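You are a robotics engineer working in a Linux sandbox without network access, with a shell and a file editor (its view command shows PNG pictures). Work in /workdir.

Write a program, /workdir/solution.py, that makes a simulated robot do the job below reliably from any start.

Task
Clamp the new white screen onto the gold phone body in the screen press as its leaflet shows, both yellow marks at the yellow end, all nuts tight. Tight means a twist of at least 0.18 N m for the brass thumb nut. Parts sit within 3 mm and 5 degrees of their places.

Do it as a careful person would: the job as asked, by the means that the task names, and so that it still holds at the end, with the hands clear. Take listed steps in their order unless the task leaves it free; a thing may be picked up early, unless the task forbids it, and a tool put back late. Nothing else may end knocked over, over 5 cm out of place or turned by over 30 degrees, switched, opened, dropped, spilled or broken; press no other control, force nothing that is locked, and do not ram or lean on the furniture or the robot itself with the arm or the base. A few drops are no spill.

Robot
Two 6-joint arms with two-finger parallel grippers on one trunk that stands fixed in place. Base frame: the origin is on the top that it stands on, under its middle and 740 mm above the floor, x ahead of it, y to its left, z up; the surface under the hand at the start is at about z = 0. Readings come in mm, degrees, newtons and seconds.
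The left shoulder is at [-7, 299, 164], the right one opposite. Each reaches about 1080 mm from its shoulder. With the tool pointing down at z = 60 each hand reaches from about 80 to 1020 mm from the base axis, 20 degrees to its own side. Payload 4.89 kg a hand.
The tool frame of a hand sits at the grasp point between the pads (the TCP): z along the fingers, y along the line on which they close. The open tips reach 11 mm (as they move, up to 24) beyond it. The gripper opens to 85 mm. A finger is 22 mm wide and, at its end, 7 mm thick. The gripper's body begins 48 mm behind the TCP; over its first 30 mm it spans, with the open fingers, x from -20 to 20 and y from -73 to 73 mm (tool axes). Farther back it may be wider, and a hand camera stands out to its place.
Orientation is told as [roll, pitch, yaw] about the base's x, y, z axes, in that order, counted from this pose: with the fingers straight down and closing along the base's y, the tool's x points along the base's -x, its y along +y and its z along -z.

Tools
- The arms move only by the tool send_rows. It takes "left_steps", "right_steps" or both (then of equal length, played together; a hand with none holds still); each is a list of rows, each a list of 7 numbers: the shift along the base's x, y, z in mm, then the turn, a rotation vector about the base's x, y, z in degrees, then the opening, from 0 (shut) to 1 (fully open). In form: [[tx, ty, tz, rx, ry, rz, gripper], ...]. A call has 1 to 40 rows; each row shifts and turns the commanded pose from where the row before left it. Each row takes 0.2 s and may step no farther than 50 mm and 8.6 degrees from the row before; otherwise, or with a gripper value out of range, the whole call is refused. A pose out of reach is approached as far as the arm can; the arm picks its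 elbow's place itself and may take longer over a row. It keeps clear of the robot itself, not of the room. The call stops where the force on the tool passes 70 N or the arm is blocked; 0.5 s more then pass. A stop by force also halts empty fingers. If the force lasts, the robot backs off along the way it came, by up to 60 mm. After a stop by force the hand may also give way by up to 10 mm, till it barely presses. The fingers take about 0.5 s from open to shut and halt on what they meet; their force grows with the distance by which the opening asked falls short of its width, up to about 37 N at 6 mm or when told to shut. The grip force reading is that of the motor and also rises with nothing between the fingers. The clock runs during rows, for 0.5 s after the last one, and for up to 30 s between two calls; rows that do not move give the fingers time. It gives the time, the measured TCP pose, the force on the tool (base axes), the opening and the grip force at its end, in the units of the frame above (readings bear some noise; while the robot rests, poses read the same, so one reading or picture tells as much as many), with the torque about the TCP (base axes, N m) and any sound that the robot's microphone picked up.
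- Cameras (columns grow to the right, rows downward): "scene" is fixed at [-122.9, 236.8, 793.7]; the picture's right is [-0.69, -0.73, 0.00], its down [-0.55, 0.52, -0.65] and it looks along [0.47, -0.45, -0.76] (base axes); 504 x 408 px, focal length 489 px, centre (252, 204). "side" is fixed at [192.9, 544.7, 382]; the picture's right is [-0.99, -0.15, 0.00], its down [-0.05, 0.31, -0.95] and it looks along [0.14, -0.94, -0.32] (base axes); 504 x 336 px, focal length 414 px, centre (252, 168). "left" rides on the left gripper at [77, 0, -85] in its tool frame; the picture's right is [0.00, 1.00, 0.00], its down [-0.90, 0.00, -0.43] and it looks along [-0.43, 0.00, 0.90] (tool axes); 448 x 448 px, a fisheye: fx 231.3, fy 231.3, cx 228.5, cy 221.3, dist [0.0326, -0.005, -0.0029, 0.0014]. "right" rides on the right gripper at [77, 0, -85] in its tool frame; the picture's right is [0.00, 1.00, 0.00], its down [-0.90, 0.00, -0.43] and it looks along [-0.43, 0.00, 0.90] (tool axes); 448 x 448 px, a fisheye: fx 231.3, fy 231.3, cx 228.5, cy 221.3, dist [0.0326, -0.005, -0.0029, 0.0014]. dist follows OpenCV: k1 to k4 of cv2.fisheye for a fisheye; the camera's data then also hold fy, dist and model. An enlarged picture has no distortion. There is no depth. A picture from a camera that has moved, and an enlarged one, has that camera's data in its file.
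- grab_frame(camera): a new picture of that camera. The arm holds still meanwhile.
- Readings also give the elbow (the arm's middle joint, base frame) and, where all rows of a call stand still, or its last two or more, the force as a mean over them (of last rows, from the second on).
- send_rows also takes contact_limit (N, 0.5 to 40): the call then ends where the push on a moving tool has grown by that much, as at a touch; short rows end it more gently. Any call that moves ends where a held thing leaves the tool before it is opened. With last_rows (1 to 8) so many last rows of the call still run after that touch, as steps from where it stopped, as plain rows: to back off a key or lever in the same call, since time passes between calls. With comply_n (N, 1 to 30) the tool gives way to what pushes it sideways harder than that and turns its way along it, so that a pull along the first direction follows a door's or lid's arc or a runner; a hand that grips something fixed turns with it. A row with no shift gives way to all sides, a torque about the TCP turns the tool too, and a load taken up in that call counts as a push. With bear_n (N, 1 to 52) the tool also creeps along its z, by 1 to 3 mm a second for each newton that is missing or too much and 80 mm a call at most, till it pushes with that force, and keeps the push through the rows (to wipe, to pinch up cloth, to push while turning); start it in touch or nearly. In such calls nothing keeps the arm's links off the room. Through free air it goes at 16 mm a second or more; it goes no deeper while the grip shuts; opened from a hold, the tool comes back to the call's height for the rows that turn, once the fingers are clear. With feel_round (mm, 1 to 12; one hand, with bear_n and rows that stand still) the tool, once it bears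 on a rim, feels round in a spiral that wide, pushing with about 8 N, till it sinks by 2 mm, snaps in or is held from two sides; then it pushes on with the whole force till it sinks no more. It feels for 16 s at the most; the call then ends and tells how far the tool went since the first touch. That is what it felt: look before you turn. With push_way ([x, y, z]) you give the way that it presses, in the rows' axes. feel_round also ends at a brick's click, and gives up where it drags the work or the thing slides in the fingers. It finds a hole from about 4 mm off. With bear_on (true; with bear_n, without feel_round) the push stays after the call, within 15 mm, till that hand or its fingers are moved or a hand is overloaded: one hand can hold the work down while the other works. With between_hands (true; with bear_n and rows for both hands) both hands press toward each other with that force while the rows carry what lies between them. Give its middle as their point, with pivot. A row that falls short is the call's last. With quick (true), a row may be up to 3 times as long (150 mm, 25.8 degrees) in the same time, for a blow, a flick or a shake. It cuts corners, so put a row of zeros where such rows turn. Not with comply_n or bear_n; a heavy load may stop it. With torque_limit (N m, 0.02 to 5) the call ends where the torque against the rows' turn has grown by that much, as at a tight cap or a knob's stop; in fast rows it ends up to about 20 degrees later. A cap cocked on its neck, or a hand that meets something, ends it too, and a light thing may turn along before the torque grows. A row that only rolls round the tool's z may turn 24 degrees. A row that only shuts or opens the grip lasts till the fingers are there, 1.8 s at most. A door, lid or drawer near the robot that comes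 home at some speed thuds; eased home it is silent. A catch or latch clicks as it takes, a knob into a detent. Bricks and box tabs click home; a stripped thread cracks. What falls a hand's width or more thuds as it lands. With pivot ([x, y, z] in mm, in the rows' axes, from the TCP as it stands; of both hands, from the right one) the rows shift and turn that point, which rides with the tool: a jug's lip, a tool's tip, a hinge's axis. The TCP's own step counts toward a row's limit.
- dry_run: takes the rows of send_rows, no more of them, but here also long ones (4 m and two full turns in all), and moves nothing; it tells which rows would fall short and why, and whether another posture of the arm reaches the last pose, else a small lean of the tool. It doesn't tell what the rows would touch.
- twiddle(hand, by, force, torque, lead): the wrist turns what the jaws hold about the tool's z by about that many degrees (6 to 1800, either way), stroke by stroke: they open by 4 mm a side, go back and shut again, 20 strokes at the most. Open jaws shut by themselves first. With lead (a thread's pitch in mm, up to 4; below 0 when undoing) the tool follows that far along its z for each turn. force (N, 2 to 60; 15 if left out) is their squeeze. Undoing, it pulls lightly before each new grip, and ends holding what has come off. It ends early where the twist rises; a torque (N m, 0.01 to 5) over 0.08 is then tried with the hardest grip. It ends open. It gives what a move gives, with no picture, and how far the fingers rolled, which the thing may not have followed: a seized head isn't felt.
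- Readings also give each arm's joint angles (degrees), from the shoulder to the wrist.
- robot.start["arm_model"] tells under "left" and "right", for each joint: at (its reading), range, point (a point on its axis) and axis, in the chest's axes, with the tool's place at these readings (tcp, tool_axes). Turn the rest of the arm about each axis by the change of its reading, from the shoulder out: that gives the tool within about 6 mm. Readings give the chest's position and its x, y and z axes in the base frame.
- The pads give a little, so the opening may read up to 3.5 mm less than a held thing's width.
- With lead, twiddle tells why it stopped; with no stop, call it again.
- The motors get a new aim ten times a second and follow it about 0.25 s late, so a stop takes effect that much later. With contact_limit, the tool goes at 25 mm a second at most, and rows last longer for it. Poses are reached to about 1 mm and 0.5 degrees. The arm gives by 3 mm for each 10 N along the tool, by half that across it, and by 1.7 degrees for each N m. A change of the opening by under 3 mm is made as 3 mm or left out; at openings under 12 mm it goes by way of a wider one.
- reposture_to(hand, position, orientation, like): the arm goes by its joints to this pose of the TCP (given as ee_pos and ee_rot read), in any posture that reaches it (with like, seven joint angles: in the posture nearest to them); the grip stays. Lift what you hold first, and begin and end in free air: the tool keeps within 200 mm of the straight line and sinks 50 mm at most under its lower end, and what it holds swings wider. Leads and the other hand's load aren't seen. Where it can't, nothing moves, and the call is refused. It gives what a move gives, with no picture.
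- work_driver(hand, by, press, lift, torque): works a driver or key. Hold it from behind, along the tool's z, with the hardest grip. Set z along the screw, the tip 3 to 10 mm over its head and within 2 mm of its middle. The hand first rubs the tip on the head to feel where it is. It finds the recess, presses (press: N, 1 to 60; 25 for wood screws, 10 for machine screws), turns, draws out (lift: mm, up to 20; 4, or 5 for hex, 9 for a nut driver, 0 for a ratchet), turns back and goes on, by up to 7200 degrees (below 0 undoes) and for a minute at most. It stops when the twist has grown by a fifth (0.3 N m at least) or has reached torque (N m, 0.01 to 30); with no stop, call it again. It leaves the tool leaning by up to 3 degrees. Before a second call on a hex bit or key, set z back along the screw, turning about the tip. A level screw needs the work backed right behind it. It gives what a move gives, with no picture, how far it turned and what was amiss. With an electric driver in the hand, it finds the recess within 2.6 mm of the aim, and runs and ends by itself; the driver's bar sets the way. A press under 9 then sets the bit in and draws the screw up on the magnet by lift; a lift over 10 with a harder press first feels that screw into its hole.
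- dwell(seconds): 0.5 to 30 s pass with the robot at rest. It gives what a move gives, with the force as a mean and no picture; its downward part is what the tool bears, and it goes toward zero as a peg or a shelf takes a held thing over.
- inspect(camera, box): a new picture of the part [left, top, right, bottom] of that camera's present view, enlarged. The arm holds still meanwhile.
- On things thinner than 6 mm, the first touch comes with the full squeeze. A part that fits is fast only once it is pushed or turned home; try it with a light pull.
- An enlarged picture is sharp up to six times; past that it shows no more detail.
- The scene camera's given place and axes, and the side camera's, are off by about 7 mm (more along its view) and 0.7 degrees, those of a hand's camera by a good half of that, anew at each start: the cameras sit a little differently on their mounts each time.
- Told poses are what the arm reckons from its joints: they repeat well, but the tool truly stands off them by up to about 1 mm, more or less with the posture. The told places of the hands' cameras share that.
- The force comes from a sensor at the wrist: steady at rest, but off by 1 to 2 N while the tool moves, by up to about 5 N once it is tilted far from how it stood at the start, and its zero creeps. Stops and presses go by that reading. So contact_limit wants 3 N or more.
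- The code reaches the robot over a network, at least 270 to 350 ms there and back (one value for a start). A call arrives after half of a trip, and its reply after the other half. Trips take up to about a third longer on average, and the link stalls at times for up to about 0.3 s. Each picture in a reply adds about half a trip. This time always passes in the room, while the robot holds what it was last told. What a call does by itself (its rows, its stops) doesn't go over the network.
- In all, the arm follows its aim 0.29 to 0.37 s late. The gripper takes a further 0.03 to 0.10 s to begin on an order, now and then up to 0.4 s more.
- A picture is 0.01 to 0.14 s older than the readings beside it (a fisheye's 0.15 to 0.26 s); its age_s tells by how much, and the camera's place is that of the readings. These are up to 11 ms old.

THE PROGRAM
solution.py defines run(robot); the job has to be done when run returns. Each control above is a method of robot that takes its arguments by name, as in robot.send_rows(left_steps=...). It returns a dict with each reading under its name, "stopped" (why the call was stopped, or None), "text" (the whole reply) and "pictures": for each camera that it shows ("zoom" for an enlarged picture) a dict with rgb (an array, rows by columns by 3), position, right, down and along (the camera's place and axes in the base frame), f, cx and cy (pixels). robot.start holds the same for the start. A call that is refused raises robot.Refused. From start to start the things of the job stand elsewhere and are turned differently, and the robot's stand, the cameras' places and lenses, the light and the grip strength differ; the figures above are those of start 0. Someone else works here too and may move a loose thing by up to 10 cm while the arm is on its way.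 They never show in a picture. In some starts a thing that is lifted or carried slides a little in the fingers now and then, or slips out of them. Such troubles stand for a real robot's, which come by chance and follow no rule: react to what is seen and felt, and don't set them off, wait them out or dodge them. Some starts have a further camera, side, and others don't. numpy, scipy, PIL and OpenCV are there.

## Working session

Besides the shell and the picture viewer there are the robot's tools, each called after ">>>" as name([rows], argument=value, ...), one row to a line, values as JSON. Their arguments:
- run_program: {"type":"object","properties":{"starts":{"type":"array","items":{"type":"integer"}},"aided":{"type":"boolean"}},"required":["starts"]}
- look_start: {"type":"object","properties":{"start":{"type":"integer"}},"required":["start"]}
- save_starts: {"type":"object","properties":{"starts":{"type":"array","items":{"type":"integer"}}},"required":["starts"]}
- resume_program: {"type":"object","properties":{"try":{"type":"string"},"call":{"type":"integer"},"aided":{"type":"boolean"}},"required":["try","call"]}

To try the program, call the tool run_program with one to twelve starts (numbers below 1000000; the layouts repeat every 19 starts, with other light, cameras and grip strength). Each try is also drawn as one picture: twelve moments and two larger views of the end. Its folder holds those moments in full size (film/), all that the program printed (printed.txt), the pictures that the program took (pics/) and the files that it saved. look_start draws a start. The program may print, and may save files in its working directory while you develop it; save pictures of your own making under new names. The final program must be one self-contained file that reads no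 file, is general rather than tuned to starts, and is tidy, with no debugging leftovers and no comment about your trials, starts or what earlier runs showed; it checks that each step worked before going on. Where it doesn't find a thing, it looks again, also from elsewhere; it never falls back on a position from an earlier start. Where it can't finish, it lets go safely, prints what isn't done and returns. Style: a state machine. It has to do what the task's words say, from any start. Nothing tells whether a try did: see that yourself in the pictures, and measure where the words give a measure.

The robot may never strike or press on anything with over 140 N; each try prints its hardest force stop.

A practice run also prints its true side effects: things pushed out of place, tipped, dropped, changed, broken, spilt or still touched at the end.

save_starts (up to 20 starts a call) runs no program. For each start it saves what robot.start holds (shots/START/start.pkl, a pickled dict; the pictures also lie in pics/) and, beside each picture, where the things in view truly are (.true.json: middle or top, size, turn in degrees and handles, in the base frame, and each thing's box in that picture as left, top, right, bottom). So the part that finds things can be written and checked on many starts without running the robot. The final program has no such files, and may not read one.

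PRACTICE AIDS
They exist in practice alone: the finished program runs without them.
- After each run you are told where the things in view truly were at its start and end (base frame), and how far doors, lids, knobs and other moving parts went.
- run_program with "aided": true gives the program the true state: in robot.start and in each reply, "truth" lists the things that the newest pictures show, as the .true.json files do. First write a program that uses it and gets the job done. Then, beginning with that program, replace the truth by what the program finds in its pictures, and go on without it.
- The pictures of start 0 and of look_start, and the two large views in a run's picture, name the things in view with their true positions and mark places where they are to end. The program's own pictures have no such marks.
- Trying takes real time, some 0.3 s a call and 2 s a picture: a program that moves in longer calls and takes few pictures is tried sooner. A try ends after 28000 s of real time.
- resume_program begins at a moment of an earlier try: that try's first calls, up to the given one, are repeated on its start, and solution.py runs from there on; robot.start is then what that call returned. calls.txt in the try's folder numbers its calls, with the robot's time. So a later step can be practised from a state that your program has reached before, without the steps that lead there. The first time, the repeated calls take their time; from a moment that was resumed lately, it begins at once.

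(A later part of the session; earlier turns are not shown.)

```bash
cd /workdir && cat src/40_view.py src/50_see.py
```

```text
# ---------------------------------------------------------------- pictures

def project(lens, points):
    """Pixels of points that are given in the camera's frame."""
    if lens.get("model") != "fisheye":
        plane = points[..., :2] / np.maximum(points[..., 2:], 1e-3)
    else:
        radius = np.maximum(np.hypot(points[..., 0], points[..., 1]), 1e-9)
        angle = np.minimum(np.arctan2(radius, points[..., 2]), 1.5)
        bent = angle * np.polyval([*lens["dist"][::-1], 1.0], angle ** 2)
        plane = points[..., :2] * (bent / radius)[..., None]
    return plane * [lens["f"], lens.get("fy", lens["f"])] + [lens["cx"] - 0.5, lens["cy"] - 0.5]


def tones(rgb):
    """Brightness, warmth (red over blue) and redness (red over green), all logarithmic."""
    logs = np.log(np.asarray(rgb, np.float32) + 14.0)
    return np.stack([logs.mean(-1), logs[..., 0] - logs[..., 2], logs[..., 0] - logs[..., 1]], -1)


class View:
    """A picture of a hand camera, with the pose of the hand that took it."""

    def __init__(self, picture, arm):
        self.lens = picture
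        self.arm = arm
        self.rgb = np.asarray(picture["rgb"], np.float32)
        self.hand = frame(arm.pose)
        self.opening = arm.width

    def camera(self):
        return self.hand @ self.arm.mount()

    def pixels(self, points):
        return project(self.lens, moved(inverse(self.camera()), points))

    def holds(self, pixels, margin=1.0):
        size = np.array(self.rgb.shape[1::-1])
        inside = np.all((pixels >= margin) & (pixels <= size - 1 - margin), -1)
        if self.lens.get("model") == "fisheye":
            inside &= np.linalg.norm(pixels - [self.lens["cx"], self.lens["cy"]], axis=-1) < 1.08 * self.lens["f"]
        return inside

    def sample(self, pixels, image=None):
        pixels = pixels.astype(np.float32)
        image = self.rgb if image is None else image
        return cv2.remap(image, pixels[..., 0], pixels[..., 1], cv2.INTER_LINEAR, borderMode=cv2.BORDER_REPLICATE)

    def from_above(self, place, half, grain):
        """The picture as it falls on the xy plane of a frame: colours, where they are valid, and the points."""
        xs, ys = (np.arange(-int(h / grain), int(h / grain) + 1) * grain for h in half)
        points = moved(place, np.stack([*np.meshgrid(xs, ys), np.zeros((len(ys), len(xs)))], -1))
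        pixels = self.pixels(points)
        spread = 0.4 * grain * self.lens["f"] / np.linalg.norm(place[:3, 3] - self.camera()[:3, 3])
        return self.sample(pixels, cv2.GaussianBlur(self.rgb, (0, 0), max(spread, 0.3))), self.holds(pixels), points


# ---------------------------------------------------------------- finding and measuring

GLOSS_WEIGHT = 0.1
LIKELY = 0.7
GOOD_FIT = 0.6


def template(kind, yaw, grain, ground):
    """The tones of a thing seen from above on a ground of that colour, and the weight of each pixel."""
    border = 5.0
    count = int((kind.radius + border) / grain) + 1
    axis = np.arange(-count, count + 1) * grain
    points = np.stack(np.meshgrid(axis, axis), -1) @ flat(0.0, 0.0, yaw=yaw)[:2, :2]
    rgb = np.full(points.shape[:2] + (3,), ground, np.float32)
    for shape, colour in kind.paint:
        rgb += np.clip(0.5 - shape.distance(points) / grain, 0.0, 1.0)[..., None] * (colour - rgb)
    outside = kind.shape.distance(points)
    weight = np.where(outside < 0.0, 1.0, 1.0 if kind.small else 0.4) * (outside < border)
    if kind.glossy:
        weight[kind.glossy.distance(points) < 0.0] = GLOSS_WEIGHT
    return tones(cv2.GaussianBlur(rgb, (0, 0), 0.7)), (weight / weight.sum()).astype(np.float32)


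def search(view, kind, around, span, grain, yaws=None, least=0.45):
    """Places within a span round a frame where the picture looks like the thing: (score, frame), best first."""
    if yaws is None:
        yaws = np.arange(0.0, kind.symmetry, 10.0 if kind.small else 6.0) if kind.symmetry else [0.0]
    half = span + kind.radius + 5.0
    rgb, valid, points = view.from_above(around @ flat(0.0, 0.0, kind.face), (half, half), grain)
    if not valid.any():
        return []
    ground = PLATE_RGB if kind.small and around[2, 3] > PLATE_TOP - 8.0 else MAT_RGB
    emphasis = np.float32([0.6 if kind.small else 1.0, 1.0, 1.4])
    image, valid = tones(rgb) * emphasis, valid.astype(np.float32)
    layers = np.dstack([image, (image ** 2).sum(-1)])
    best, best_yaw = np.full(valid.shape, -1.0), np.zeros(valid.shape)
    for yaw in yaws:
        pattern, weight = template(kind, yaw, grain, ground)
        pattern = pattern * emphasis
        pattern -= (pattern * weight[..., None]).sum((0, 1))
        shared = sum(cv2.filter2D(image[..., c], -1, pattern[..., c] * weight) for c in range(3))
        means = cv2.filter2D(layers, -1, weight)
        spread = means[..., 3] - (means[..., :3] ** 2).sum(-1) + ((pattern ** 2).sum(-1) * weight).sum()
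        score = 2.0 * shared / spread * (cv2.filter2D(valid, -1, weight) > 0.85)
        best_yaw[score > best] = yaw
        best = np.maximum(best, score)
    best[np.abs(moved(inverse(around), points)[..., :2]).max(-1) > span] = -1.0
    found = []
    while best.max() > least and len(found) < 30:
        at = np.unravel_index(best.argmax(), best.shape)
        place = around @ flat(*moved(inverse(around), points[at])[:2], yaw=best_yaw[at])
        found.append((float(best[at]), place))
        best[np.linalg.norm(points - points[at], axis=-1) < 1.6 * kind.shape.half.min()] = -1.0
    return found


def hidden_by_fingers(view, points):
    """Tells for each point whether a finger stands between it and the camera."""
    to_hand = inverse(view.hand)
    eye = moved(to_hand, view.camera()[:3, 3])
    rays = moved(to_hand, points) - eye
    rays[np.abs(rays) < 1e-9] = 1e-9
    inner, hidden = view.opening / 2.0, np.zeros(len(points), bool)
    low, high = np.array([-12.5, inner - 1.5, -tip_depth(view.opening) - 1.0]), np.array([12.5, inner + 16.0, 60.0])
    for mirror in ([1.0, 1.0, 1.0], [1.0, -1.0, 1.0]):
        shares = np.sort([(low * mirror - eye) / rays, (high * mirror - eye) / rays], axis=0)
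        hidden |= shares[0].max(-1) < np.minimum(shares[1].min(-1), 1.0)
    return hidden


def trace(view, kind, place, reach):
    """Looks up to `reach` mm across each edge of the thing for that edge in the picture.

    Gives the model's points, the pixels found for them, the edges' normals in
    the picture scaled to mm, and how many points should have been in sight.
    """
    eye = moved(inverse(place), view.camera()[:3, 3])
    parts, expected = [], 0
    for edge in kind.edges:
        points = edge.points.copy()
        points[((eye - points) * edge.normals).sum(1) > 0.0, 2] = edge.foot
        world = moved(place, points)
        pixels = view.pixels(world)
        along = view.pixels(moved(place, points + 0.1 * np.cross(edge.normals, [0.0, 0.0, 1.0]))) - pixels
        along /= np.linalg.norm(along, axis=1, keepdims=True)
        outward = view.pixels(moved(place, points + 0.1 * edge.normals)) - pixels
        across = along[:, ::-1] * [1.0, -1.0]
        scale = (outward * across).sum(1) / 0.1
        across, scale = across * np.sign(scale)[:, None], np.abs(scale)
        seen = view.holds(pixels, 4.0) & ~hidden_by_fingers(view, world)
        if not seen.any():
            continue
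        expected += seen.sum()
        width = max(2.0, reach * np.median(scale[seen]))
        steps = np.arange(-int(2.0 * width) - 6, int(2.0 * width) + 7) * 0.5
        lines = pixels[:, None] + steps[None, :, None] * across[:, None]
        profile = sum(view.sample(lines + k * along[:, None]) for k in (-2, -1, 0, 1, 2)) / 5.0
        fall = -2.0 * np.gradient(cv2.GaussianBlur(profile, (7, 1), 1.2), axis=1)
        fall = fall @ edge.tone if edge.tone else 0.7 * np.linalg.norm(fall, axis=-1)
        peak = 6 + (fall * np.exp(-0.5 * (steps / width) ** 2))[:, 6:-6].argmax(1)
        each = np.arange(len(points))
        for _ in range(3):
            peak = peak - 1 + np.stack([fall[each, peak + k] for k in (-1, 0, 1)], 1).argmax(1)
        before, top, after = (fall[each, peak + k] for k in (-1, 0, 1))
        shift = steps[peak] + 0.25 * (before - after) / np.minimum(before - 2.0 * top + after, -1e-6)
        good = seen & (top > max(2.5, 0.25 * np.median(top[seen]))) & (top >= before) & (top >= after)
        parts.append((points[good], (pixels + shift[:, None] * across)[good], (across / scale[:, None])[good]))
    if not parts:
        return np.zeros((0, 3)), np.zeros((0, 2)), np.zeros((0, 2)), 0
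    return (*(np.concatenate(column) for column in zip(*parts)), expected)


def measure(views, kind, place, freedom, reaches=(2.5, 1.2, 0.6, 0.4), mount_of=None):
    """Fits the thing's edges to the pictures. Gives its frame and the share of its edges that agree.

    `freedom` tells how far each of the six numbers of its pose may be off. With `mount_of`,
    the way in which that arm's camera sits on its mount is fitted too.
    """
    slack = np.r_[freedom, [8.0] * 3 + [1.0] * 3 if mount_of else []]
    free = slack > 0.0
    values = np.r_[np.zeros(6), mount_of.mount_error if mount_of else []]
    lift = flat(0.0, 0.0, kind.face)

    def apply(guess):
        values[free] = guess
        if mount_of:
            mount_of.mount_error = values[6:].copy()
        return place @ lift @ frame(values[:6]) @ inverse(lift)

    def misses(guess, traces):
        where = apply(guess)
        return np.concatenate([((view.pixels(moved(where, points)) - pixels) * normals).sum(1)
                               for view, (points, pixels, normals, _) in zip(views, traces)])

    for reach in reaches:
        traces = [trace(view, kind, apply(values[free]), reach) for view in views]
        if sum(len(found[0]) for found in traces) < 16:
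            return place, 0.0
        soft = reach / 4.0
        fit = least_squares(lambda guess: np.r_[misses(guess, traces), 0.3 * soft * guess / slack[free]],
                            values[free], loss="cauchy", f_scale=soft, max_nfev=25)
        apply(fit.x)
    agree = (np.abs(misses(fit.x, traces)) < 0.9 * reaches[-1]).sum()
    return apply(fit.x), float(agree / sum(found[3] for found in traces))


def crossing(rays):
    """The point that is nearest to all rays, each given by two of its points."""
    matrix, vector = np.zeros((3, 3)), np.zeros(3)
    for start, through in rays:
        way = (through - start) / np.linalg.norm(through - start)
        across = np.eye(3) - np.outer(way, way)
        matrix, vector = matrix + across, vector + across @ start
    return np.linalg.solve(matrix, vector)


def freedom_of(kind, tilt):
    """How far the pose of a thing that has just been found may be off."""
    return [5.0, 5.0, 5.0, tilt, tilt, 5.0 if kind.symmetry else 0.0]


def right_way_round(views, kind, place):
    """The frame of the body or the screen, turned end for end if its yellow mark shows at the other end."""
    if kind not in (BODY, SCREEN):
        return place
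    patch = np.array([[(MARK.middle[0] + x, y, kind.face) for x in (-2.5, 2.5) for y in range(-10, 11, 4)]])
    turned, lead = place @ flat(0.0, 0.0, yaw=180.0), 0.0
    for view in views:
        ends = [view.pixels(moved(end, patch)) for end in (place, turned)]
        if all(view.holds(end).all() for end in ends):
            here, there = (np.median(view.sample(end) @ YELLOW) for end in ends)
            lead += there - here
    return turned if lead > 20.0 else place


def spot_in(view, kind, guess):
    """The best match for a thing near a guess in a picture from high above, as (likeness, frame), or None."""
    if kind.small:
        found = search(view, kind, guess, 32.0, 0.7)
    else:
        found = search(view, kind, guess, 32.0, 1.5, np.r_[-12.0:13.0:3.0, 168.0:193.0:3.0])
    return found[0] if found else None


def recognise(views, kind, guess):
    """The frame of a thing of this kind that two pictures from high above show near the guess, or None."""
    rays, scores = [], []
    for view in views:
        match = spot_in(view, kind, guess)
        if match is None:
            return None
        scores.append(match[0])
        guess = match[1]
        rays.append((view.camera()[:3, 3], moved(guess, [0.0, 0.0, kind.face])))
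    place = flat(*crossing(rays) - [0.0, 0.0, kind.face], yaw_of(guess))
    note("recognise", kind.name, bool(kind.tipped), np.array(scores), pose_of(place))
    if not -20.0 < place[2, 3] < 75.0:
        return None
    if not kind.edges:
        return place if min(scores) > LIKELY else None
    place, _ = measure(views, kind, place, freedom_of(kind, 0.0 if kind.small else 5.0), (4.0, 2.5, 1.2, 0.8))
    place = right_way_round(views, kind, place)
    sideways = np.multiply(freedom_of(kind, 0.0), [1.0, 1.0, 0.0, 0.0, 0.0, 1.0])
    support = max(measure([view], kind, place, sideways, (1.2, 0.8))[1] for view in views)
    note("  measured", pose_of(place), _, support)
    return place if support > GOOD_FIT and place[2, 3] > -10.0 else None


def fit_near(view, kind, guess, reach):
    """Measures a thing in a picture from close by. Gives its frame and the share of its edges that agree."""
    yaws = np.arange(-2.0, 2.1) * reach / 3.0 if kind.symmetry else None
    found = search(view, kind, guess, reach, 0.5 if kind.small else 1.0, yaws, 0.2)
    fits = [measure([view], kind, start, freedom_of(kind, 5.0)) for start in [guess] + [at for _, at in found[:1]]]
    place, support = max(fits, key=lambda fit: fit[1])
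    note("  look", kind.name, bool(kind.tipped), pose_of(inverse(guess) @ place), support)
    return right_way_round([view], kind, place), support
```

```bash
cd /workdir && cat src/60_plan.py
```

```text
# ---------------------------------------------------------------- choosing grips

LEANS = (0.0, 8.0, -8.0, 15.0, -15.0, 22.0, -22.0, 30.0, -30.0, 38.0, 45.0, 51.0, 58.0, 65.0)
TIPPING_LEAN = 55.0
HOVER = 35.0
EXPECTED, MEASURED, FIXED = 1.0, 2.0, 3.0


@dataclass(eq=False)
class Thing:
    """A thing and its frame. The score is its likeness in a survey, or EXPECTED, MEASURED or FIXED."""

    kind: Kind
    place: np.ndarray
    score: float

    def face(self):
        return moved(self.place, [0.0, 0.0, self.kind.face])

    def gap(self, points):
        """How far the nearest of these points is from the thing; height above it counts fourfold."""
        local = moved(inverse(self.place), points)
        return min(np.maximum(shape.distance(local), 4.0 * (local[:, 2] - top)).min()
                   for shape, top in self.kind.blocks)


@dataclass(eq=False)
class Way:
    """How a thing is moved: its frames before and after, and the hand's frame in its own."""

    start: np.ndarray
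    target: np.ndarray
    grip: np.ndarray
    cost: float


def apart(place, other):
    return float(np.linalg.norm(place[:2, 3] - other[:2, 3]))


def resting(kind, place):
    """The frame of a thing that lies almost level, made level and set on the surface that it is close to."""
    if tilt_of(place) > 3.0 and not kind.small:
        return place
    x, y, z = moved(place, [0.0, 0.0, kind.face]) - [0.0, 0.0, kind.face]
    surface = min((0.0, kind.rests_at, PLATE_TOP), key=lambda height: abs(height - z))
    return flat(x, y, surface if abs(surface - z) < (6.0 if kind.small else 2.0) else z, yaw_of(place))


def span(kind):
    """The opening with which the fingers come down round a thing."""
    return kind.width + 10.0


def grip_on(kind, yaw, lean, shift=0.0):
    """The hand's frame in that of the thing it holds. It leans about the line on which the fingers close."""
    along = np.clip(0.4 * lean, -9.0, 9.0)
    rise = (11.0 - abs(along)) * np.sin(np.radians(abs(lean)))
    leaning = frame([shift, 0.0, kind.tips + rise, 0.0, lean, 0.0])
    return flat(0.0, 0.0, yaw=yaw) @ leaning @ flat(-along, 0.0, tip_depth(kind.width))


def hand_points(opening):
    """Points on the outside of the fingers, and on that of the gripper's body and the camera."""
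    inner, tip = opening / 2.0, -tip_depth(opening)
    profile = ((inner, tip), (inner + 7.0, tip), (inner + 12.0, tip + 18.0), (inner + 26.0, tip + 38.0))
    fingers = [(x, side * y, z) for x in (-11.0, 0.0, 11.0) for side in (-1.0, 1.0) for y, z in profile]
    body = [(x, y, 48.0) for x in (-20.0, 20.0) for y in np.linspace(-1.0, 1.0, 7) * max(inner + 31.0, 62.0)]
    body += [(x, y, 82.0) for x in (-102.0, -82.0, -62.0, 38.0, 55.0) for y in (-15.0, 15.0)]
    return fingers, body


def awkwardness(arm, hand, opening, things):
    """How much speaks against working in this pose; infinite where it can't be done."""
    fingers, body = (moved(hand, points) for points in hand_points(opening))
    pose = pose_of(hand)
    if body[:, 2].min() < 12.0 or not (arm.may_reach(pose) and arm.may_reach(pose + HOVER * UP)):
        return np.inf
    near = (thing for thing in things if apart(thing.place, hand) < thing.kind.radius + 150.0)
    gaps = [(thing.gap(np.r_[fingers, body]), thing.score) for thing in near]
    if any(gap < 0.5 and score == FIXED for gap, score in gaps):
        return np.inf
    return 0.04 * abs(arm.posture(pose)[3]) + sum(4.0 * np.clip(8.0 - gap, 0.0, 16.0) for gap, _ in gaps)


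def turns_of(kind, place):
    """The frames in which a thing stands in its place equally well."""
    return [place @ flat(0.0, 0.0, yaw=yaw) for yaw in np.arange(0.0, 360.0, kind.symmetry or 15.0)]


def best_ways(arm, kind, takes, targets, things):
    """Finds a target for each of the better takes, given as (frame of the thing, grip, extra cost)."""
    rated = [(extra + awkwardness(arm, start @ grip, span(kind), things), start, grip) for start, grip, extra in takes]
    for cost, start, grip in sorted(rated, key=lambda entry: entry[0])[:8]:
        if cost < np.inf:
            setting = [awkwardness(arm, target @ grip, span(kind), things) for target in targets]
            if min(setting) < np.inf:
                yield Way(start, targets[int(np.argmin(setting))], grip, cost + min(setting))


def ways_to_move(arm, thing, places, most_lean, things):
    """Ways in which the arm can take the thing and set it down in one of the places, best first."""
    kind, ways = thing.kind, []
    targets = [target for place in places for target in turns_of(kind, place)]
    yaws = np.arange(0.0, 360.0, 15.0 if kind is PLATE or not kind.symmetry else 180.0)
    for lean in (lean for lean in LEANS if abs(lean) <= most_lean):
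        yield from (way for way in ways if way.cost < abs(lean))
        takes = [(thing.place, grip_on(kind, yaw, lean, shift), abs(lean) + (20.0 if shift else 0.0))
                 for yaw in yaws for shift in sorted({-kind.play, 0.0, kind.play})]
        ways = [way for way in ways if way.cost >= abs(lean)] + list(best_ways(arm, kind, takes, targets, things))
        ways.sort(key=lambda way: way.cost)
    yield from ways


def quarter_turn(kind):
    """The frame of a fallen thing in that of what it has become once it is tipped."""
    return frame([0.0, 0.0, kind.tipped.waist, 0.0, -90.0, 0.0]) @ flat(0.0, 0.0, -kind.waist)


def ways_to_tip(arm, thing, places, things):
    """Ways in which the arm can take a fallen thing, give it a quarter turn and set it down, best first."""
    kind = thing.kind
    takes = [(start, grip_on(kind, 0.0, TIPPING_LEAN), 0.0) for start in turns_of(kind, thing.place)]
    targets = [place @ flat(0.0, 0.0, yaw=yaw) @ quarter_turn(kind) for place in places for yaw in (-90.0, 90.0)]
    return sorted(best_ways(arm, kind, takes, targets, things), key=lambda way: way.cost)
```

```bash
cd /workdir && sed -n 1,330p src/70_job.py
```

```text
# ---------------------------------------------------------------- looking and handling

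SURVEYS = ((430.0, (-65.0, -15.0, 25.0, 58.0)), (330.0, (-85.0, -45.0, -5.0, 35.0, 68.0)),
           (400.0, (-40.0, 5.0, 42.0, 80.0)))
SEAT_HEIGHT = {BODY: BED_TOP, SCREEN: 20.3, PLATE: 23.2, BUFFER: PLATE_TOP, NUT: 48.4}
FALL_HEIGHT = {BODY: BED_TOP, SCREEN: 20.3, PLATE: 45.0, BUFFER: PLATE_TOP, NUT: PLATE_TOP}
GUIDE_DEPTH = {BODY: 3.0, SCREEN: 1.0, PLATE: 31.0, BUFFER: 24.6, NUT: 8.6}
LEAN_AT_SEAT = {BODY: 30.0, SCREEN: 30.0, PLATE: 30.0, BUFFER: 30.0, NUT: 0.0}


def note(*a):
    print(*[np.round(x, 2).tolist() if isinstance(x, (np.ndarray, float)) else x for x in a])


class Bench:
    """What is known about the table, and the skills of the right arm there."""

    def __init__(self, robot):
        self.robot = robot
        self.arm = Arm(robot, "right")
        self.press = None
        self.loose = list(PARTS)
        self.things = []
        self.held = None
        self.tours = 0
        self.in_doubt = False
        self.failed_grips = []

    def seat(self, kind, stud=(0.0, 0.0)):
        return self.press @ flat(*stud, SEAT_HEIGHT[kind])

    def fixed(self, kind):
        return [thing for thing in self.things if thing.kind is kind and thing.score == FIXED]

    def suspects(self, kind):
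        return sorted((thing for thing in self.things if thing.kind.upright is kind and thing.score < FIXED),
                      key=lambda thing: -thing.score)

    def obstacles(self, but=None):
        return [thing for thing in self.things if thing.score > LIKELY and thing is not but]

    def remember(self, kind, place, score):
        """Notes a thing, in place of all that was only suspected there."""
        thing = Thing(kind, place, score)
        self.things = [other for other in self.things if other.score >= MEASURED
                       or kind.shape.distance(moved(inverse(place), other.place[:3, 3])) > 3.0] + [thing]
        return thing

    def done_with(self, kind):
        self.loose.remove(kind)
        self.things = [thing for thing in self.things if thing.kind.upright is not kind or thing.score == FIXED]

    def candidates(self, view, kind, around):
        """Where a picture seems to show a loose thing of this kind, on the table round a frame or on the press."""
        areas = [(around @ flat(0.0, 0.0, kind.rests_at), 300.0)]
        if self.press is not None:
            areas.append((self.press @ flat(0.0, 0.0, FALL_HEIGHT[kind.upright]), 65.0))
        mounted = [view.pixels(thing.face()) for thing in self.fixed(BUFFER) + self.fixed(NUT)]
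        for area, size in areas:
            for score, place in search(view, kind, area, size, 1.5 if kind.small else 3.5):
                thing, offset = Thing(kind, place, score), place[:2, 3] - self.arm.base
                if (np.linalg.norm(offset) < 610.0 and abs(heading(offset)) < 115.0
                        and all(np.linalg.norm(view.pixels(thing.face()) - pixel) > 8.0 for pixel in mounted)):
                    yield thing

    def survey(self, also):
        """Looks over the table from above, each time from other places, and notes where loose things seem to be."""
        arm, seen = self.arm, []
        radius, headings = SURVEYS[self.tours % len(SURVEYS)]
        self.tours += 1
        arm.opening = FULL_OPENING
        for angle in headings[::-1] if arm.posture(arm.pose)[0] > 0.0 else headings:
            arm.travel(np.r_[arm.base + radius * direction(angle), 330.0, 0.0, 15.0, angle], ABOVE_ALL)
            view, around = arm.view(), flat(*arm.base + (radius - 70.0) * direction(angle), 0.0, angle)
            seen += [thing for kind in self.loose + also for thing in self.candidates(view, kind, around)]
        self.things, self.in_doubt = [thing for thing in self.things if thing.score >= EXPECTED], False
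        for thing in sorted(seen, key=lambda thing: -thing.score):
            reach = thing.kind.upright.shape.half.min() + 8.0
            if all(apart(other.place, thing.place) > reach for other in self.suspects(thing.kind.upright)):
                self.things.append(thing)
        note("seen", *[f"{t.kind.name.split()[-1]}{'L' if t.kind.tipped else ''}:{t.score:.2f}@{t.place[0, 3]:.0f},{t.place[1, 3]:.0f}" for t in self.things if FIXED > t.score > 0.66])

    def sight(self, thing, aside):
        """An enlarged picture of a suspected thing, from high above and so far to its side."""
        arm, offset = self.arm, thing.place[:2, 3] - self.arm.base
        radius = np.clip(np.linalg.norm(offset) + 20.0, 260.0, 420.0)
        pitch = 20.0 - heading([400.0, max(0.0, np.linalg.norm(offset) - 400.0)])
        angle = np.clip(heading(offset), -95.0, 85.0) + np.degrees(aside / radius)
        arm.opening = FULL_OPENING
        arm.travel(np.r_[arm.base + radius * direction(angle), ABOVE_ALL, 0.0, pitch, angle], ABOVE_ALL)
        return arm.zoom(moved(thing.place, thing.kind.corners(40.0)))

    def examine(self, suspect):
        """Checks a suspected thing from two places. Gives the thing as it is measured, or None."""
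        part = suspect.kind.upright
        kinds, views = [part] + FALLEN.get(part, []), [self.sight(suspect, -45.0)]
        if not any(spot_in(views[0], kind, suspect.place) for kind in kinds):
            note("examine: nothing", part.name, suspect.score, pose_of(suspect.place))
            return None
        views.append(self.sight(suspect, 45.0))
        for kind in kinds:
            place = recognise(views, kind, suspect.place)
            if place is not None:
                mounted = any(apart(other.place, place) < 8.0 for other in self.fixed(BUFFER) + self.fixed(NUT))
                return None if mounted else self.remember(kind, resting(kind, place), MEASURED)
        return None

    def locate(self, kind):
        """Finds a loose thing of this kind, upright or fallen over."""
        mistaken = []
        for least in (LIKELY, LIKELY, 0.65, 0.6, 0.5):
            if self.in_doubt:
                self.survey(FALLEN.get(kind, []))
            suspects = [thing for thing in self.suspects(kind) if thing.score > least
                        and all(apart(thing.place, place) > 12.0 for place in mistaken)]
            for suspect in suspects[:5]:
                if suspect.score == MEASURED:
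                    return suspect
                self.things.remove(suspect)
                thing = self.examine(suspect)
                if thing is not None:
                    return thing
                mistaken.append(suspect.place)
            self.in_doubt = True
        raise Trouble(f"no {kind.name} is to be seen")

    def look_closely(self, kind, guess, reach=6.0, least=GOOD_FIT):
        """Measures a thing that is near the hand or in it. Gives its frame, or None if it isn't there."""
        place, support = fit_near(self.arm.zoom(moved(guess, kind.corners(reach + 6.0))), kind, guess, reach)
        return place if support > least else None

    def look_again(self, thing):
        """Measures a thing below the hand once more; a nut may turn out to lie upside down."""
        if not thing.kind.edges:
            return thing
        kind, view = thing.kind, self.arm.zoom(moved(thing.place, thing.kind.corners(12.0)))
        place, support = fit_near(view, kind, thing.place, 6.0)
        if kind is NUT:
            flipped, more = fit_near(view, FLIPPED_NUT, thing.place, 6.0)
            if more > support + 0.08:
                kind, place, support = FLIPPED_NUT, flipped, more
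        if support < GOOD_FIT:
            raise Trouble(f"the {kind.name} is no longer where it was")
        return Thing(kind, resting(kind, place), MEASURED)

    def on_stud(self, kind, place, seat):
        """A round thing is seen better across the line of sight than along it: slides it along that to the stud."""
        if place is None or kind.symmetry:
            return place
        eye, face = (frame(self.arm.pose) @ self.arm.mount())[:3, 3], moved(place, [0.0, 0.0, kind.face])
        way = face - eye
        share = np.clip(way[:2] @ (seat[:2, 3] - face[:2]) / (way[:2] @ way[:2]), -0.04, 0.04)
        return flat(*share * way) @ place

    def look_at_press(self, kind, guess):
        """Measures a thing on the press, from another side if need be. Gives its frame, or None."""
        arm, radial = self.arm, heading(guess[:2, 3] - self.arm.base)
        arm.opening = FULL_OPENING
        for turn in (0.0, -70.0, 60.0):
            yaw = radial + turn
            pose = np.r_[guess[:2, 3] + 30.0 * direction(yaw), 100.0, 0.0, 0.0, yaw]
            if arm.may_reach(pose):
                arm.travel(pose, 100.0)
                place = self.look_closely(kind, guess, least=0.74 if kind is SCREEN else GOOD_FIT)
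                if place is not None:
                    return self.on_stud(kind, place, guess)
        return None

    def calibrate(self, suspect):
        """Measures the press and the camera's seat on the hand together. Tells whether it is the press."""
        arm, views = self.arm, [self.sight(suspect, 0.0)]
        score, guess = spot_in(views[0], PRESS, suspect.place) or (0.0, None)
        if score < LIKELY:
            return False
        radial = heading(guess[:2, 3] - arm.base)
        for turn, shift, lean in ((-120.0, 20.0, 0.0), (-40.0, -40.0, 0.0), (0.0, 60.0, 25.0), (40.0, 0.0, -15.0),
                                  (120.0, 0.0, 0.0), (80.0, 70.0, 20.0)):
            yaw = radial + turn
            pose = np.r_[guess[:2, 3] + shift * direction(yaw), 125.0, 0.0, lean, yaw]
            if arm.may_reach(pose) and arm.can_follow(arm.route(arm.aim, pose, 125.0)):
                arm.travel(pose, 125.0)
                views.append(arm.zoom(moved(guess, PRESS.corners(5.0))))
        press, support = measure(views, PRESS, guess, [10.0, 10.0, 0.0, 0.0, 0.0, 5.0],
                                 (9.0, 6.0, 4.0, 2.5, 1.5, 1.2), arm)
        note("press", score, len(views), pose_of(press), support, arm.mount_error)
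        if support < 0.8 or len(views) < 4:
            arm.mount_error = np.zeros(6)
            return False
        self.press = press
        self.things = [thing for thing in self.things if thing.kind is not PRESS]
        self.remember(PRESS, press, FIXED)
        return True

    def free_spots(self, thing):
        """Bare places on the table between the parts, where the upright hand has room."""
        things, base, chosen = self.obstacles(thing), self.arm.base, []
        angles = np.arange(-10.0, heading(self.press[:2, 3] - base) + 10.0, 4.0)
        spots = [flat(*base + radius * direction(angle), 0.0, angle) for radius in (285, 310, 335) for angle in angles]
        gaps = [min(thing.kind.radius + 35.0, *(other.gap(spot[None, :3, 3]) for other in things)) for spot in spots]
        for index in np.argsort(gaps, kind="stable")[::-1]:
            if gaps[index] > max(gaps) - 12.0 and all(apart(spots[index], spot) > 40.0 for spot in chosen):
                chosen.append(spots[index])
        return chosen[:3]

    def choose(self, ways):
        """The first way that has not failed before and that the arm can follow with some room to spare, or None."""
        arm = self.arm
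        for way in itertools.islice(ways, 60):
            take, put = pose_of(way.start @ way.grip), pose_of(way.target @ way.grip)
            if any(np.abs(wrap(take - failed)).max() < 6.0 for failed in self.failed_grips):
                continue
            take -= 5.0 * arm.outward(take)
            if arm.can_follow(arm.route(arm.aim, take, CARRY_HEIGHT) + arm.route(take, put, CARRY_HEIGHT)):
                return way
        return None

    def reach_down(self, goal):
        """Brings the open fingers down to a pose, slowly at the end; they may touch just short of it."""
        arm = self.arm
        if arm.follow([arm.raised(goal, 6.0)], 4.0, contact_limit=7.0):
            arm.follow([goal], 1.0, contact_limit=5.0)
        if arm.pose[2] - goal[2] > 2.5:
            raise Trouble("the fingers met something on their way down")
        arm.settle(np.r_[goal[:2], max(goal[2], arm.aim[2]), goal[3:]])

    def take(self, thing, way):
        """Picks the thing up after a last look at it, unless that shows it another way round. Tells which."""
        arm, kind = self.arm, thing.kind
        self.things.remove(thing)
        self.failed_grips.append(pose_of(way.start @ way.grip))
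        arm.opening = span(kind)
        arm.travel(arm.raised(self.failed_grips[-1], HOVER))
        seen = self.look_again(Thing(kind, way.start, MEASURED))
        if seen.kind is not kind or abs(yaw_of(inverse(way.start) @ seen.place)) > 90.0:
            self.things.append(seen)
            self.failed_grips.pop()
            return False
        goal = pose_of(seen.place @ way.grip)
        arm.go([arm.raised(goal, HOVER)])
        self.reach_down(goal)
        arm.set_opening(max(kind.width - 9.0, 12.5))
        note("  take", kind.name, arm.pose, goal - arm.pose, "w", arm.width, arm.reply["right_grasp_force"], arm.force)
        if not (arm.grips() and abs(arm.width - kind.width) < 3.5):
            raise Trouble(f"the fingers missed the {kind.name}")
        if kind is SCREEN and seen.place[2, 3] == kind.rests_at and not self.fixed(REST):
            self.things.append(Thing(REST, seen.place @ flat(0.0, 0.0, -kind.rests_at), FIXED))
        self.held = Thing(kind, inverse(frame(arm.pose)) @ seen.place, MEASURED)
        arm.lift(HOVER)
        self.failed_grips.pop()
        return True

    def bring(self, target):
        """Carries the held thing over the target and sees how it lies in the fingers. Gives the pose that sets it."""
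        arm, held = self.arm, self.held
        arm.travel(pose_of(target @ inverse(held.place)) + max(GUIDE_DEPTH[held.kind] + 15.0, 25.0) * UP)
        place = self.look_closely(held.kind, frame(arm.pose) @ held.place, 9.0)
        if place is None:
            raise Trouble(f"the {held.kind.name} is not in the hand as it should be")
        held.place = inverse(frame(arm.pose)) @ place
        if held.kind is NUT and (np.linalg.norm(held.face()[:2]) > 1.8 or tilt_of(held.place) > 4.0):
            raise Trouble("the nut has slid in the fingers")
        return arm.unwound(pose_of(target @ inverse(held.place)))

    def let_go(self):
        """Opens the fingers a little and takes the hand up."""
        self.held = None
        self.arm.set_opening(self.arm.width + 10.0)
        self.arm.lift(HOVER)

    def set_down(self, target):
        """Sets the held thing on the table."""
        goal = pose_of(target @ inverse(self.held.place))
        self.arm.travel(goal + 18.0 * UP)
        self.arm.lower(21.0, 4.0)
        note("  staged", wrap(self.arm.pose - goal))
        self.let_go()

    def put_back(self):
        """Sets the held thing on a bare place."""
        arm, held = self.arm, self.held
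        targets = [turn for spot in self.free_spots(held) for turn in turns_of(held.kind, spot)]
        costs = [awkwardness(arm, target @ inverse(held.place), arm.width, self.obstacles()) for target in targets]
        self.set_down(targets[int(np.argmin(costs))])

    def stroke(self, point, path, push):
        """Puts the shut fingertips on a point and leads them along a path with a light push."""
        arm = self.arm
        start = np.r_[point[:2], point[2] + tip_depth(0.0) + 6.0, 0.0, 0.0, heading(point[:2] - arm.base)]
        if not arm.may_reach(start):
            raise Trouble("the upright hand does not reach there")
        arm.opening = 0.0
        arm.travel(start + 20.0 * UP, 100.0)
        arm.go([start], step=10.0)
        if not arm.lower(11.0, 3.0, 0.5):
            raise Trouble("the fingertips touched nothing")
        rows = arm.still(4) + arm.rows([np.r_[xy, arm.aim[2:]] for xy in path], 1.5, 8.0)[:34] + arm.still(2)
        arm.work(self.robot.send_rows, right_steps=rows, bear_n=push)
        arm.lift(HOVER)

    def drag(self, thing):
        """Draws a thing away from the press with the fingertips."""
        top = moved(thing.place, [0.0, 0.0, max(height for _, height in thing.kind.blocks)])
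        shift = 45.0 * direction(heading(top[:2] - self.press[:2, 3]))
        self.things.remove(thing)
        self.stroke(top, [top[:2] + shift], 6.0)
        self.remember(thing.kind, flat(*top[:2] + 0.7 * shift, 0.0, yaw_of(thing.place)), EXPECTED)

    def rearrange(self, thing):
        """Gets a thing that can't go to its seat as it lies one step nearer to that: tips, moves or drags it."""
        kind, spots, others = thing.kind, self.free_spots(thing), self.obstacles(thing)
        way = self.choose(ways_to_tip(self.arm, thing, spots, others)) if kind.tipped else None
        becomes = kind.tipped if way else kind
        if kind.tipped:
            spots = [spot @ flat(0.0, 0.0, yaw=yaw) for spot in spots for yaw in (-90.0, 90.0)]
        way = way or self.choose(ways_to_move(self.arm, thing, spots, max(LEANS), others))
        note("rearrange", kind.name, bool(kind.tipped), becomes is not kind, way and way.cost)
        if way is None:
            self.failed_grips = []
            self.drag(thing)
        elif self.take(thing, way):
            self.set_down(way.target)
            place = way.target if becomes is kind else way.target @ inverse(quarter_turn(kind))
            self.remember(becomes, place, EXPECTED)

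    def fetch(self, kind, seat):
        """Takes a thing of this kind in a grip that suits its seat. Gives the frame in which it is to end."""
        for _ in range(8):
            thing, way = self.locate(kind), None
```

```bash
cd /workdir && sed -n 330,600p src/70_job.py; cat tools/rec.py tools/full.py tools/fast.py tools/off.py tools/calls.py
```

```text
            thing, way = self.locate(kind), None
            if thing.kind is kind:
                way = self.choose(ways_to_move(self.arm, thing, [seat], LEAN_AT_SEAT[kind], self.obstacles(thing)))
            if way is None:
                self.rearrange(thing)
            elif self.take(thing, way):
                return way.target
        raise Trouble(f"the {kind.name} can't be taken as it lies")

    def insert(self, target, home):
        """Lowers the held thing into its guides until it is less than `home` above the target. Gives that height."""
        arm, kind = self.arm, self.held.kind
        depth = GUIDE_DEPTH[kind]
        for _ in range(3):
            goal = self.bring(target)
            arm.settle(goal + (depth + 1.2) * UP, 0.0 if kind.small else kind.radius)
            arm.lower(depth + 3.2, 5.0, 1.0 if depth > 10.0 else 0.5)
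            note("  lowered", arm.pose - goal, arm.force)
            if arm.pose[2] - goal[2] > home:
                arm.work(self.robot.send_rows, right_steps=arm.still(2), bear_n=8.0, feel_round=3.0,
                         push_way=[0.0, 0.0, -1.0])
                note("  felt", arm.pose - goal, arm.force, arm.stopped)
            if not arm.grips():
                raise Trouble(f"the {kind.name} has left the fingers")
            if arm.pose[2] - goal[2] <= home:
                return arm.pose[2] - goal[2]
        raise Trouble(f"the {kind.name} does not go into its place")

    def lay_on(self, target):
        """Lowers the held thing until it or the fingers touch, and lets it go right over the target."""
        arm, goal = self.arm, self.bring(target)
        arm.go([goal + 8.0 * UP], step=10.0)
        arm.lower(5.0, 4.0, 0.5)
        arm.settle(np.r_[goal[:2], arm.pose[2], goal[3:]], self.held.kind.radius)
        note("  screen at", arm.pose - goal, arm.force)
        self.let_go()

    def rub_in(self, place, seat):
        """Moves the screen round lightly with the fingertips, so that it drops into the body's rim."""
        middle = seat[:2, 3]
        ring = [middle + 1.8 * direction(angle) for angle in range(0, 361, 45)]
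        self.stroke(moved(place, [0.0, 0.0, SCREEN.face]), [middle, *ring, middle], 4.0)

    def straddle(self, nut):
        """Brings the open fingers down round a nut on its stud."""
        arm = self.arm
        goal = pose_of(flat(*nut[:3, 3], arm.posture(pose_of(nut))[0]) @ grip_on(NUT, 0.0, 0.0))
        arm.opening = span(NUT)
        arm.travel(goal + 20.0 * UP, goal[2] + 25.0)
        self.reach_down(goal)

    def turn_nut(self, by, torque):
        """Turns the nut between the fingers on; tells whether the twist rose to the torque."""
        arm = self.arm
        arm.work(self.robot.twiddle, hand=arm.name, by=by, lead=THREAD_PITCH, torque=torque)
        arm.opening = arm.width
        note("  twiddle", arm.pose, arm.reply.get("fingers rolled"), arm.force, arm.stopped)
        return "rose to the torque" in (arm.stopped or "")


# ---------------------------------------------------------------- the state machine

PARKING = np.array([400.0, 430.0, 380.0, 0.0, 0.0, 0.0])
SNUG, TORQUES = 0.07, (0.18, 0.3, 0.3)
ON_BODY, ON_STUD = (8.0, 5.0, 5.0), (3.0, 9.0, 8.0)
MOST_TROUBLES = 8
SETBACKS = (Trouble, ValueError)


def misfit(kind, place, seat):
    """How far a thing is from its seat: sideways, upward, and tilted or turned."""
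    off = inverse(seat) @ place
    turn = abs((yaw_of(off) + kind.symmetry / 2.0) % kind.symmetry - kind.symmetry / 2.0) if kind.symmetry else 0.0
    return apart(off, np.eye(4)), off[2, 3], max(tilt_of(off), turn)


def within(kind, place, seat, limits):
    return place is not None and bool(np.all(np.less(misfit(kind, place, seat), limits)))


def sits(kind, place, seat):
    return within(kind, place, seat, (2.2, 2.2, 5.0) if kind.small else (2.2, 1.3, 1.8))


class Job:
    """Each state is a method that returns the next state. After a trouble the state is begun anew."""

    def __init__(self, robot):
        self.robot = robot
        self.bench = Bench(robot)
        self.arm = self.bench.arm
        self.idle_arm = Arm(robot, "left")
        self.troubles = 0

    def run(self):
        state = self.make_room
        while state is not None:
            try:
                state, self.troubles = state(), 0
            except (*SETBACKS, self.robot.Refused) as trouble:
                step = state.__name__.replace("_", " ")
                print(f"{step}: {trouble}")
                self.troubles += 1
                self.recover()
                if self.troubles >= MOST_TROUBLES:
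                    print(f"Not done: {step}, and the steps after it.")
                    state = None
        self.leave()

    def make_room(self):
        self.idle_arm.travel(PARKING, PARKING[2])
        return self.find_press

    def find_press(self):
        bench = self.bench
        bench.survey([PRESS])
        if not any(bench.calibrate(suspect) for suspect in bench.suspects(PRESS)[:2]):
            raise Trouble("the press is not to be seen")
        return self.lay_body

    def lay_body(self):
        self.mount(BODY, self.bench.seat(BODY))
        self.bench.done_with(BODY)
        return self.lay_screen

    def lay_screen(self):
        bench, body = self.bench, self.bench.fixed(BODY)[0].place
        seat = flat(*body[:2, 3], SEAT_HEIGHT[SCREEN], yaw_of(body))
        place = bench.look_at_press(SCREEN, seat) if self.troubles else None
        if not within(SCREEN, place, seat, ON_BODY):
            if place is not None:
                bench.remember(SCREEN, place, EXPECTED)
            bench.lay_on(bench.fetch(SCREEN, seat))
            place = bench.look_at_press(SCREEN, seat)
        for limits in ((2.0, 1.0, 0.9), (2.2, 1.4, 1.5)):
            if not within(SCREEN, place, seat, ON_BODY):
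                raise Trouble("the screen is not on the body")
            bench.rub_in(place, seat)
            place = bench.look_at_press(SCREEN, seat)
            if within(SCREEN, place, seat, limits):
                bench.done_with(SCREEN)
                return self.lay_plate
        raise Trouble("the screen does not lie flat in the body")

    def lay_plate(self):
        self.mount(PLATE, self.bench.seat(PLATE))
        self.bench.done_with(PLATE)
        return self.put_buffer

    def put_buffer(self):
        bench = self.bench
        self.mount(BUFFER, bench.seat(BUFFER, STUDS[len(bench.fixed(BUFFER))]))
        if len(bench.fixed(BUFFER)) < len(STUDS):
            return self.put_buffer
        bench.done_with(BUFFER)
        return self.put_nut

    def put_nut(self):
        bench = self.bench
        seat = bench.seat(NUT, STUDS[len(bench.fixed(NUT))])
        nut = bench.look_at_press(NUT, seat @ flat(0.0, 0.0, 3.0)) if self.troubles else None
        if within(NUT, nut, seat, ON_STUD):
            bench.straddle(flat(*seat[:2, 3], nut[2, 3]))
        elif bench.insert(bench.fetch(NUT, seat), GUIDE_DEPTH[NUT] - 1.5) < 2.0:
            raise Trouble("the nut does not meet the thread")
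        bench.held = None
        self.run_down(seat)
        bench.let_go()
        bench.remember(NUT, seat, FIXED)
        return self.put_nut if len(bench.fixed(NUT)) < len(STUDS) else self.tighten

    def tighten(self):
        """Tightens crosswise in rounds, since each nut takes some load off the others."""
        bench = self.bench
        for torque, stud in itertools.product(TORQUES, STUDS):
            bench.straddle(bench.seat(NUT, stud))
            if not bench.turn_nut(360.0, torque):
                raise Trouble("a nut does not get tight")
            self.arm.lift(25.0)
        return self.review

    def review(self):
        seats = [self.bench.seat(NUT, stud) for stud in STUDS]
        if all(sits(NUT, self.bench.look_at_press(NUT, seat), seat) for seat in seats):
            print("The screen is clamped.")
        else:
            print("The nuts are tight, but one of them does not seem to sit on its buffer.")
        return None

    def mount(self, kind, seat):
        """Sees to it that a thing of this kind sits in the seat."""
        bench = self.bench
        place = bench.look_at_press(kind, seat) if self.troubles else None
        if not sits(kind, place, seat):
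            if place is not None:
                bench.remember(kind, place, EXPECTED)
            bench.insert(bench.fetch(kind, seat), 2.2 if kind is BODY else 3.0)
            bench.let_go()
            place = bench.look_at_press(kind, seat)
            if not sits(kind, place, seat):
                raise Trouble(f"the {kind.name} does not sit in its place")
        bench.remember(kind, place, FIXED)

    def run_down(self, seat):
        """Turns the nut between the fingers until it lies on its buffer."""
        arm, bench = self.arm, self.bench
        for turn in (360.0, 1800.0, 1800.0, 1800.0, 1800.0):
            snug = bench.turn_nut(turn, SNUG)
            height = arm.pose[2] - tip_depth(NUT.width) - NUT.tips - seat[2, 3]
            nut = bench.on_stud(NUT, bench.look_closely(NUT, seat @ flat(0.0, 0.0, height)), seat)
            if nut is None:
                raise Trouble("the nut is not on its stud")
            if snug and sits(NUT, nut, seat):
                return
            if apart(frame(arm.pose), seat) > 1.5:
                bench.straddle(flat(*seat[:2, 3], nut[2, 3]))
        raise Trouble("the nut does not run down")

    def recover(self):
        """Sets down what the hand still holds, takes the hand up and doubts where the loose things are."""
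        arm, bench = self.arm, self.bench
        try:
            arm.send(arm.still(4))
            if bench.held is not None and arm.grips():
                bench.put_back()
        except (*SETBACKS, self.robot.Refused) as trouble:
            print(f"recover: {trouble}")
        bench.held, bench.in_doubt = None, True
        arm.set_opening(arm.width + 10.0)
        self.rise(CARRY_HEIGHT)

    def rise(self, height):
        self.arm.follow([self.arm.raised(self.arm.aim, max(0.0, height - self.arm.aim[2]))], step=15.0)

    def leave(self):
        self.rise(250.0)


def run(robot):
    Job(robot).run()


import pickle, time, traceback, os, sys
class Rec:
    def __init__(s,robot):
        s._r=robot; s.start=robot.start; s.Refused=robot.Refused; s.log=[]; s.truth=robot.start.get('truth')
    def __getattr__(s,n):
        f=getattr(s._r,n)
        def g(**k):
            o=f(**k); s.log.append((n,k,o))
            if o.get('truth') is not None: s.truth=o['truth']
            return o
        return g
    def save(s): pickle.dump((s.start,s.log),open('log.pkl','wb'))
def show(a,tag=''):
    print(tag,'t',a.reply['time'],a.pose.round(1).tolist(),'F',a.force.tolist(),'T',a.torque.tolist(),'w',a.width,a.reply[a.name+'_grasp_force'],a.stopped or '')
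def said(a): print('   >>',' | '.join(l for l in a.reply['text'].split('\n') if not l.startswith(('left_','right_','chest','time','truth')))[:600])
KN={n:k for n,k in list(globals().items()) if isinstance(k,Kind)}; NK={k:n for n,k in KN.items()}
def checkpoint(j,tag):
    b=j.bench; pack=lambda T:[(NK[t.kind],t.place,t.score) for t in T]
    a={k:v for k,v in vars(j.arm).items() if k not in('robot','reply')}
    ob={k:v for k,v in vars(b).items() if k not in('robot','arm','things','held','loose')}; ob['loose']=[NK[k] for k in b.loose]
    oj={k:v for k,v in vars(j).items() if k not in('robot','arm','bench','idle_arm') and not callable(v)}
    last=max(i for i,l in enumerate(j.robot.log) if 'right_ee_pos' in l[2])+1 if j.robot.log else 0
    pickle.dump((a,ob,oj,pack(b.things),pack([b.held] if b.held else [])),open(f'cp_{last}.pkl','wb'))
    print('==',tag,'call',last,'t',j.arm.reply['time'])
def restore(robot,path):
    a,ob,oj,th,he=pickle.load(open('/workdir/runs/'+path,'rb')); un=lambda T:[Thing(KN[n],p,s) for n,p,s in T]
    j=Job.__new__(Job); b=j.bench=Bench.__new__(Bench); j.arm=b.arm=Arm.__new__(Arm)
    vars(j.arm).update(a); vars(b).update(ob); vars(j).update(oj); j.robot=b.robot=j.arm.robot=robot
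    b.loose=[KN[n] for n in b.loose]
    b.things,b.held=un(th),(un(he) or [None])[0]; j.arm.read(robot.start)
    return j
def watch():
    import functools
    for n in STATE_NAMES:
        def wrapit(f):
            @functools.wraps(f)
            def g(self):
                checkpoint(self,f.__name__); return f(self)
            return g
        setattr(Job,n,wrapit(getattr(Job,n)))
STATE_NAMES=[n for n in 'lay_body lay_screen lay_plate put_buffer put_nut tighten review'.split() if hasattr(Job,n)]
def run(robot):
    r=Rec(robot)
    try: exp(r)
    except Exception: traceback.print_exc(file=sys.stdout)
    r.save()
def exp(robot):
    watch()
    out=open('notes.txt','w'); real=sys.stdout; sys.stdout=out
    try: Job(robot).run()
    except Exception: traceback.print_exc(file=out)
    sys.stdout=real; out.close()
    print(*[l[:150] for l in open('notes.txt') if not l.startswith((' ','==','examine','seen','press','recog','rearr'))][-8:],sep='',end='')
def exp(robot):
    """full run without running the nuts down"""
    watch()
    def run_down(self,seat): self.bench.turn_nut(360.0,SNUG)
    Job.run_down=run_down
    def tighten(self): print('fast end')
    Job.tighten=tighten
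    out=open('notes.txt','w'); real=sys.stdout; sys.stdout=out
    try: Job(robot).run()
    except Exception: traceback.print_exc(file=out)
    sys.stdout=real; out.close()
    print(*[l[:150] for l in open('notes.txt') if not l.startswith((' ','==','examine','seen','press','recog','rearr'))][-8:],sep='',end='')
import sys,pickle,glob; sys.path.insert(0,'/workdir')
from main import *
import main as M
np.set_printoptions(suppress=True,precision=2,linewidth=170)
class FR:
    def __init__(s,st): s.start=st
def load(run,cp=None):
    st,log=pickle.load(open(f'/workdir/runs/{run}/log.pkl','rb')); V=[]
    cps=[f'/workdir/runs/{cp}'] if cp else sorted(glob.glob(f'/workdir/runs/{run}/cp_*.pkl'),key=lambda f:int(f.split('_')[-1][:-4]))[-1:]
    if cps:
        a=Arm.__new__(Arm); vars(a).update(pickle.load(open(cps[0],'rb'))[0]); a.read(st); arms={'right':a}
    else: arms={h:Arm(FR(st),h) for h in('left','right')}
    for i,(n,k,o) in enumerate(log):
        if 'right_ee_pos' in o:
            for a in arms.values(): a.read(o)
        if n in('inspect','grab_frame') and k['camera'] in arms:
            v=View(list(o['pictures'].values())[0],arms[k['camera']]); v.call=i+1; v.truth=o.get('truth'); V.append(v)
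    return st,log,arms,V
def grid(ims,out,cols):
    h=max(i.shape[0] for i in ims); w=max(i.shape[1] for i in ims); T=[]
    for i in ims:
        t=np.zeros((h,w,3),np.uint8); t[:i.shape[0],:i.shape[1]]=np.clip(i,0,255); T.append(t)
    while len(T)%cols: T.append(np.zeros((h,w,3),np.uint8))
    cv2.imwrite(out,np.vstack([np.hstack(T[i:i+cols]) for i in range(0,len(T),cols)])[:,:,::-1])
import pickle,sys,numpy as np
st,log=pickle.load(open(f'/workdir/runs/{sys.argv[1]}/log.pkl','rb'))
a,b=int(sys.argv[2]),int(sys.argv[3])
for i,(n,k,o) in enumerate(log):
    if a<=i+1<=b:
        kk={x:(len(v) if 'steps' in x else v) for x,v in k.items()}
        if 'right_ee_pos' in o: print(i+1,o['time'],n[:5],*kk.values(),o['right_ee_pos'],o['right_ee_rot'],'F',o['right_ft_force'],'T',o['right_wrist_torque'],o['right_width'],o['right_grasp_force'],(o['stopped'] or '')[:70],o.get('sound',''))
        else: print(i+1,n,*kk.values())
```

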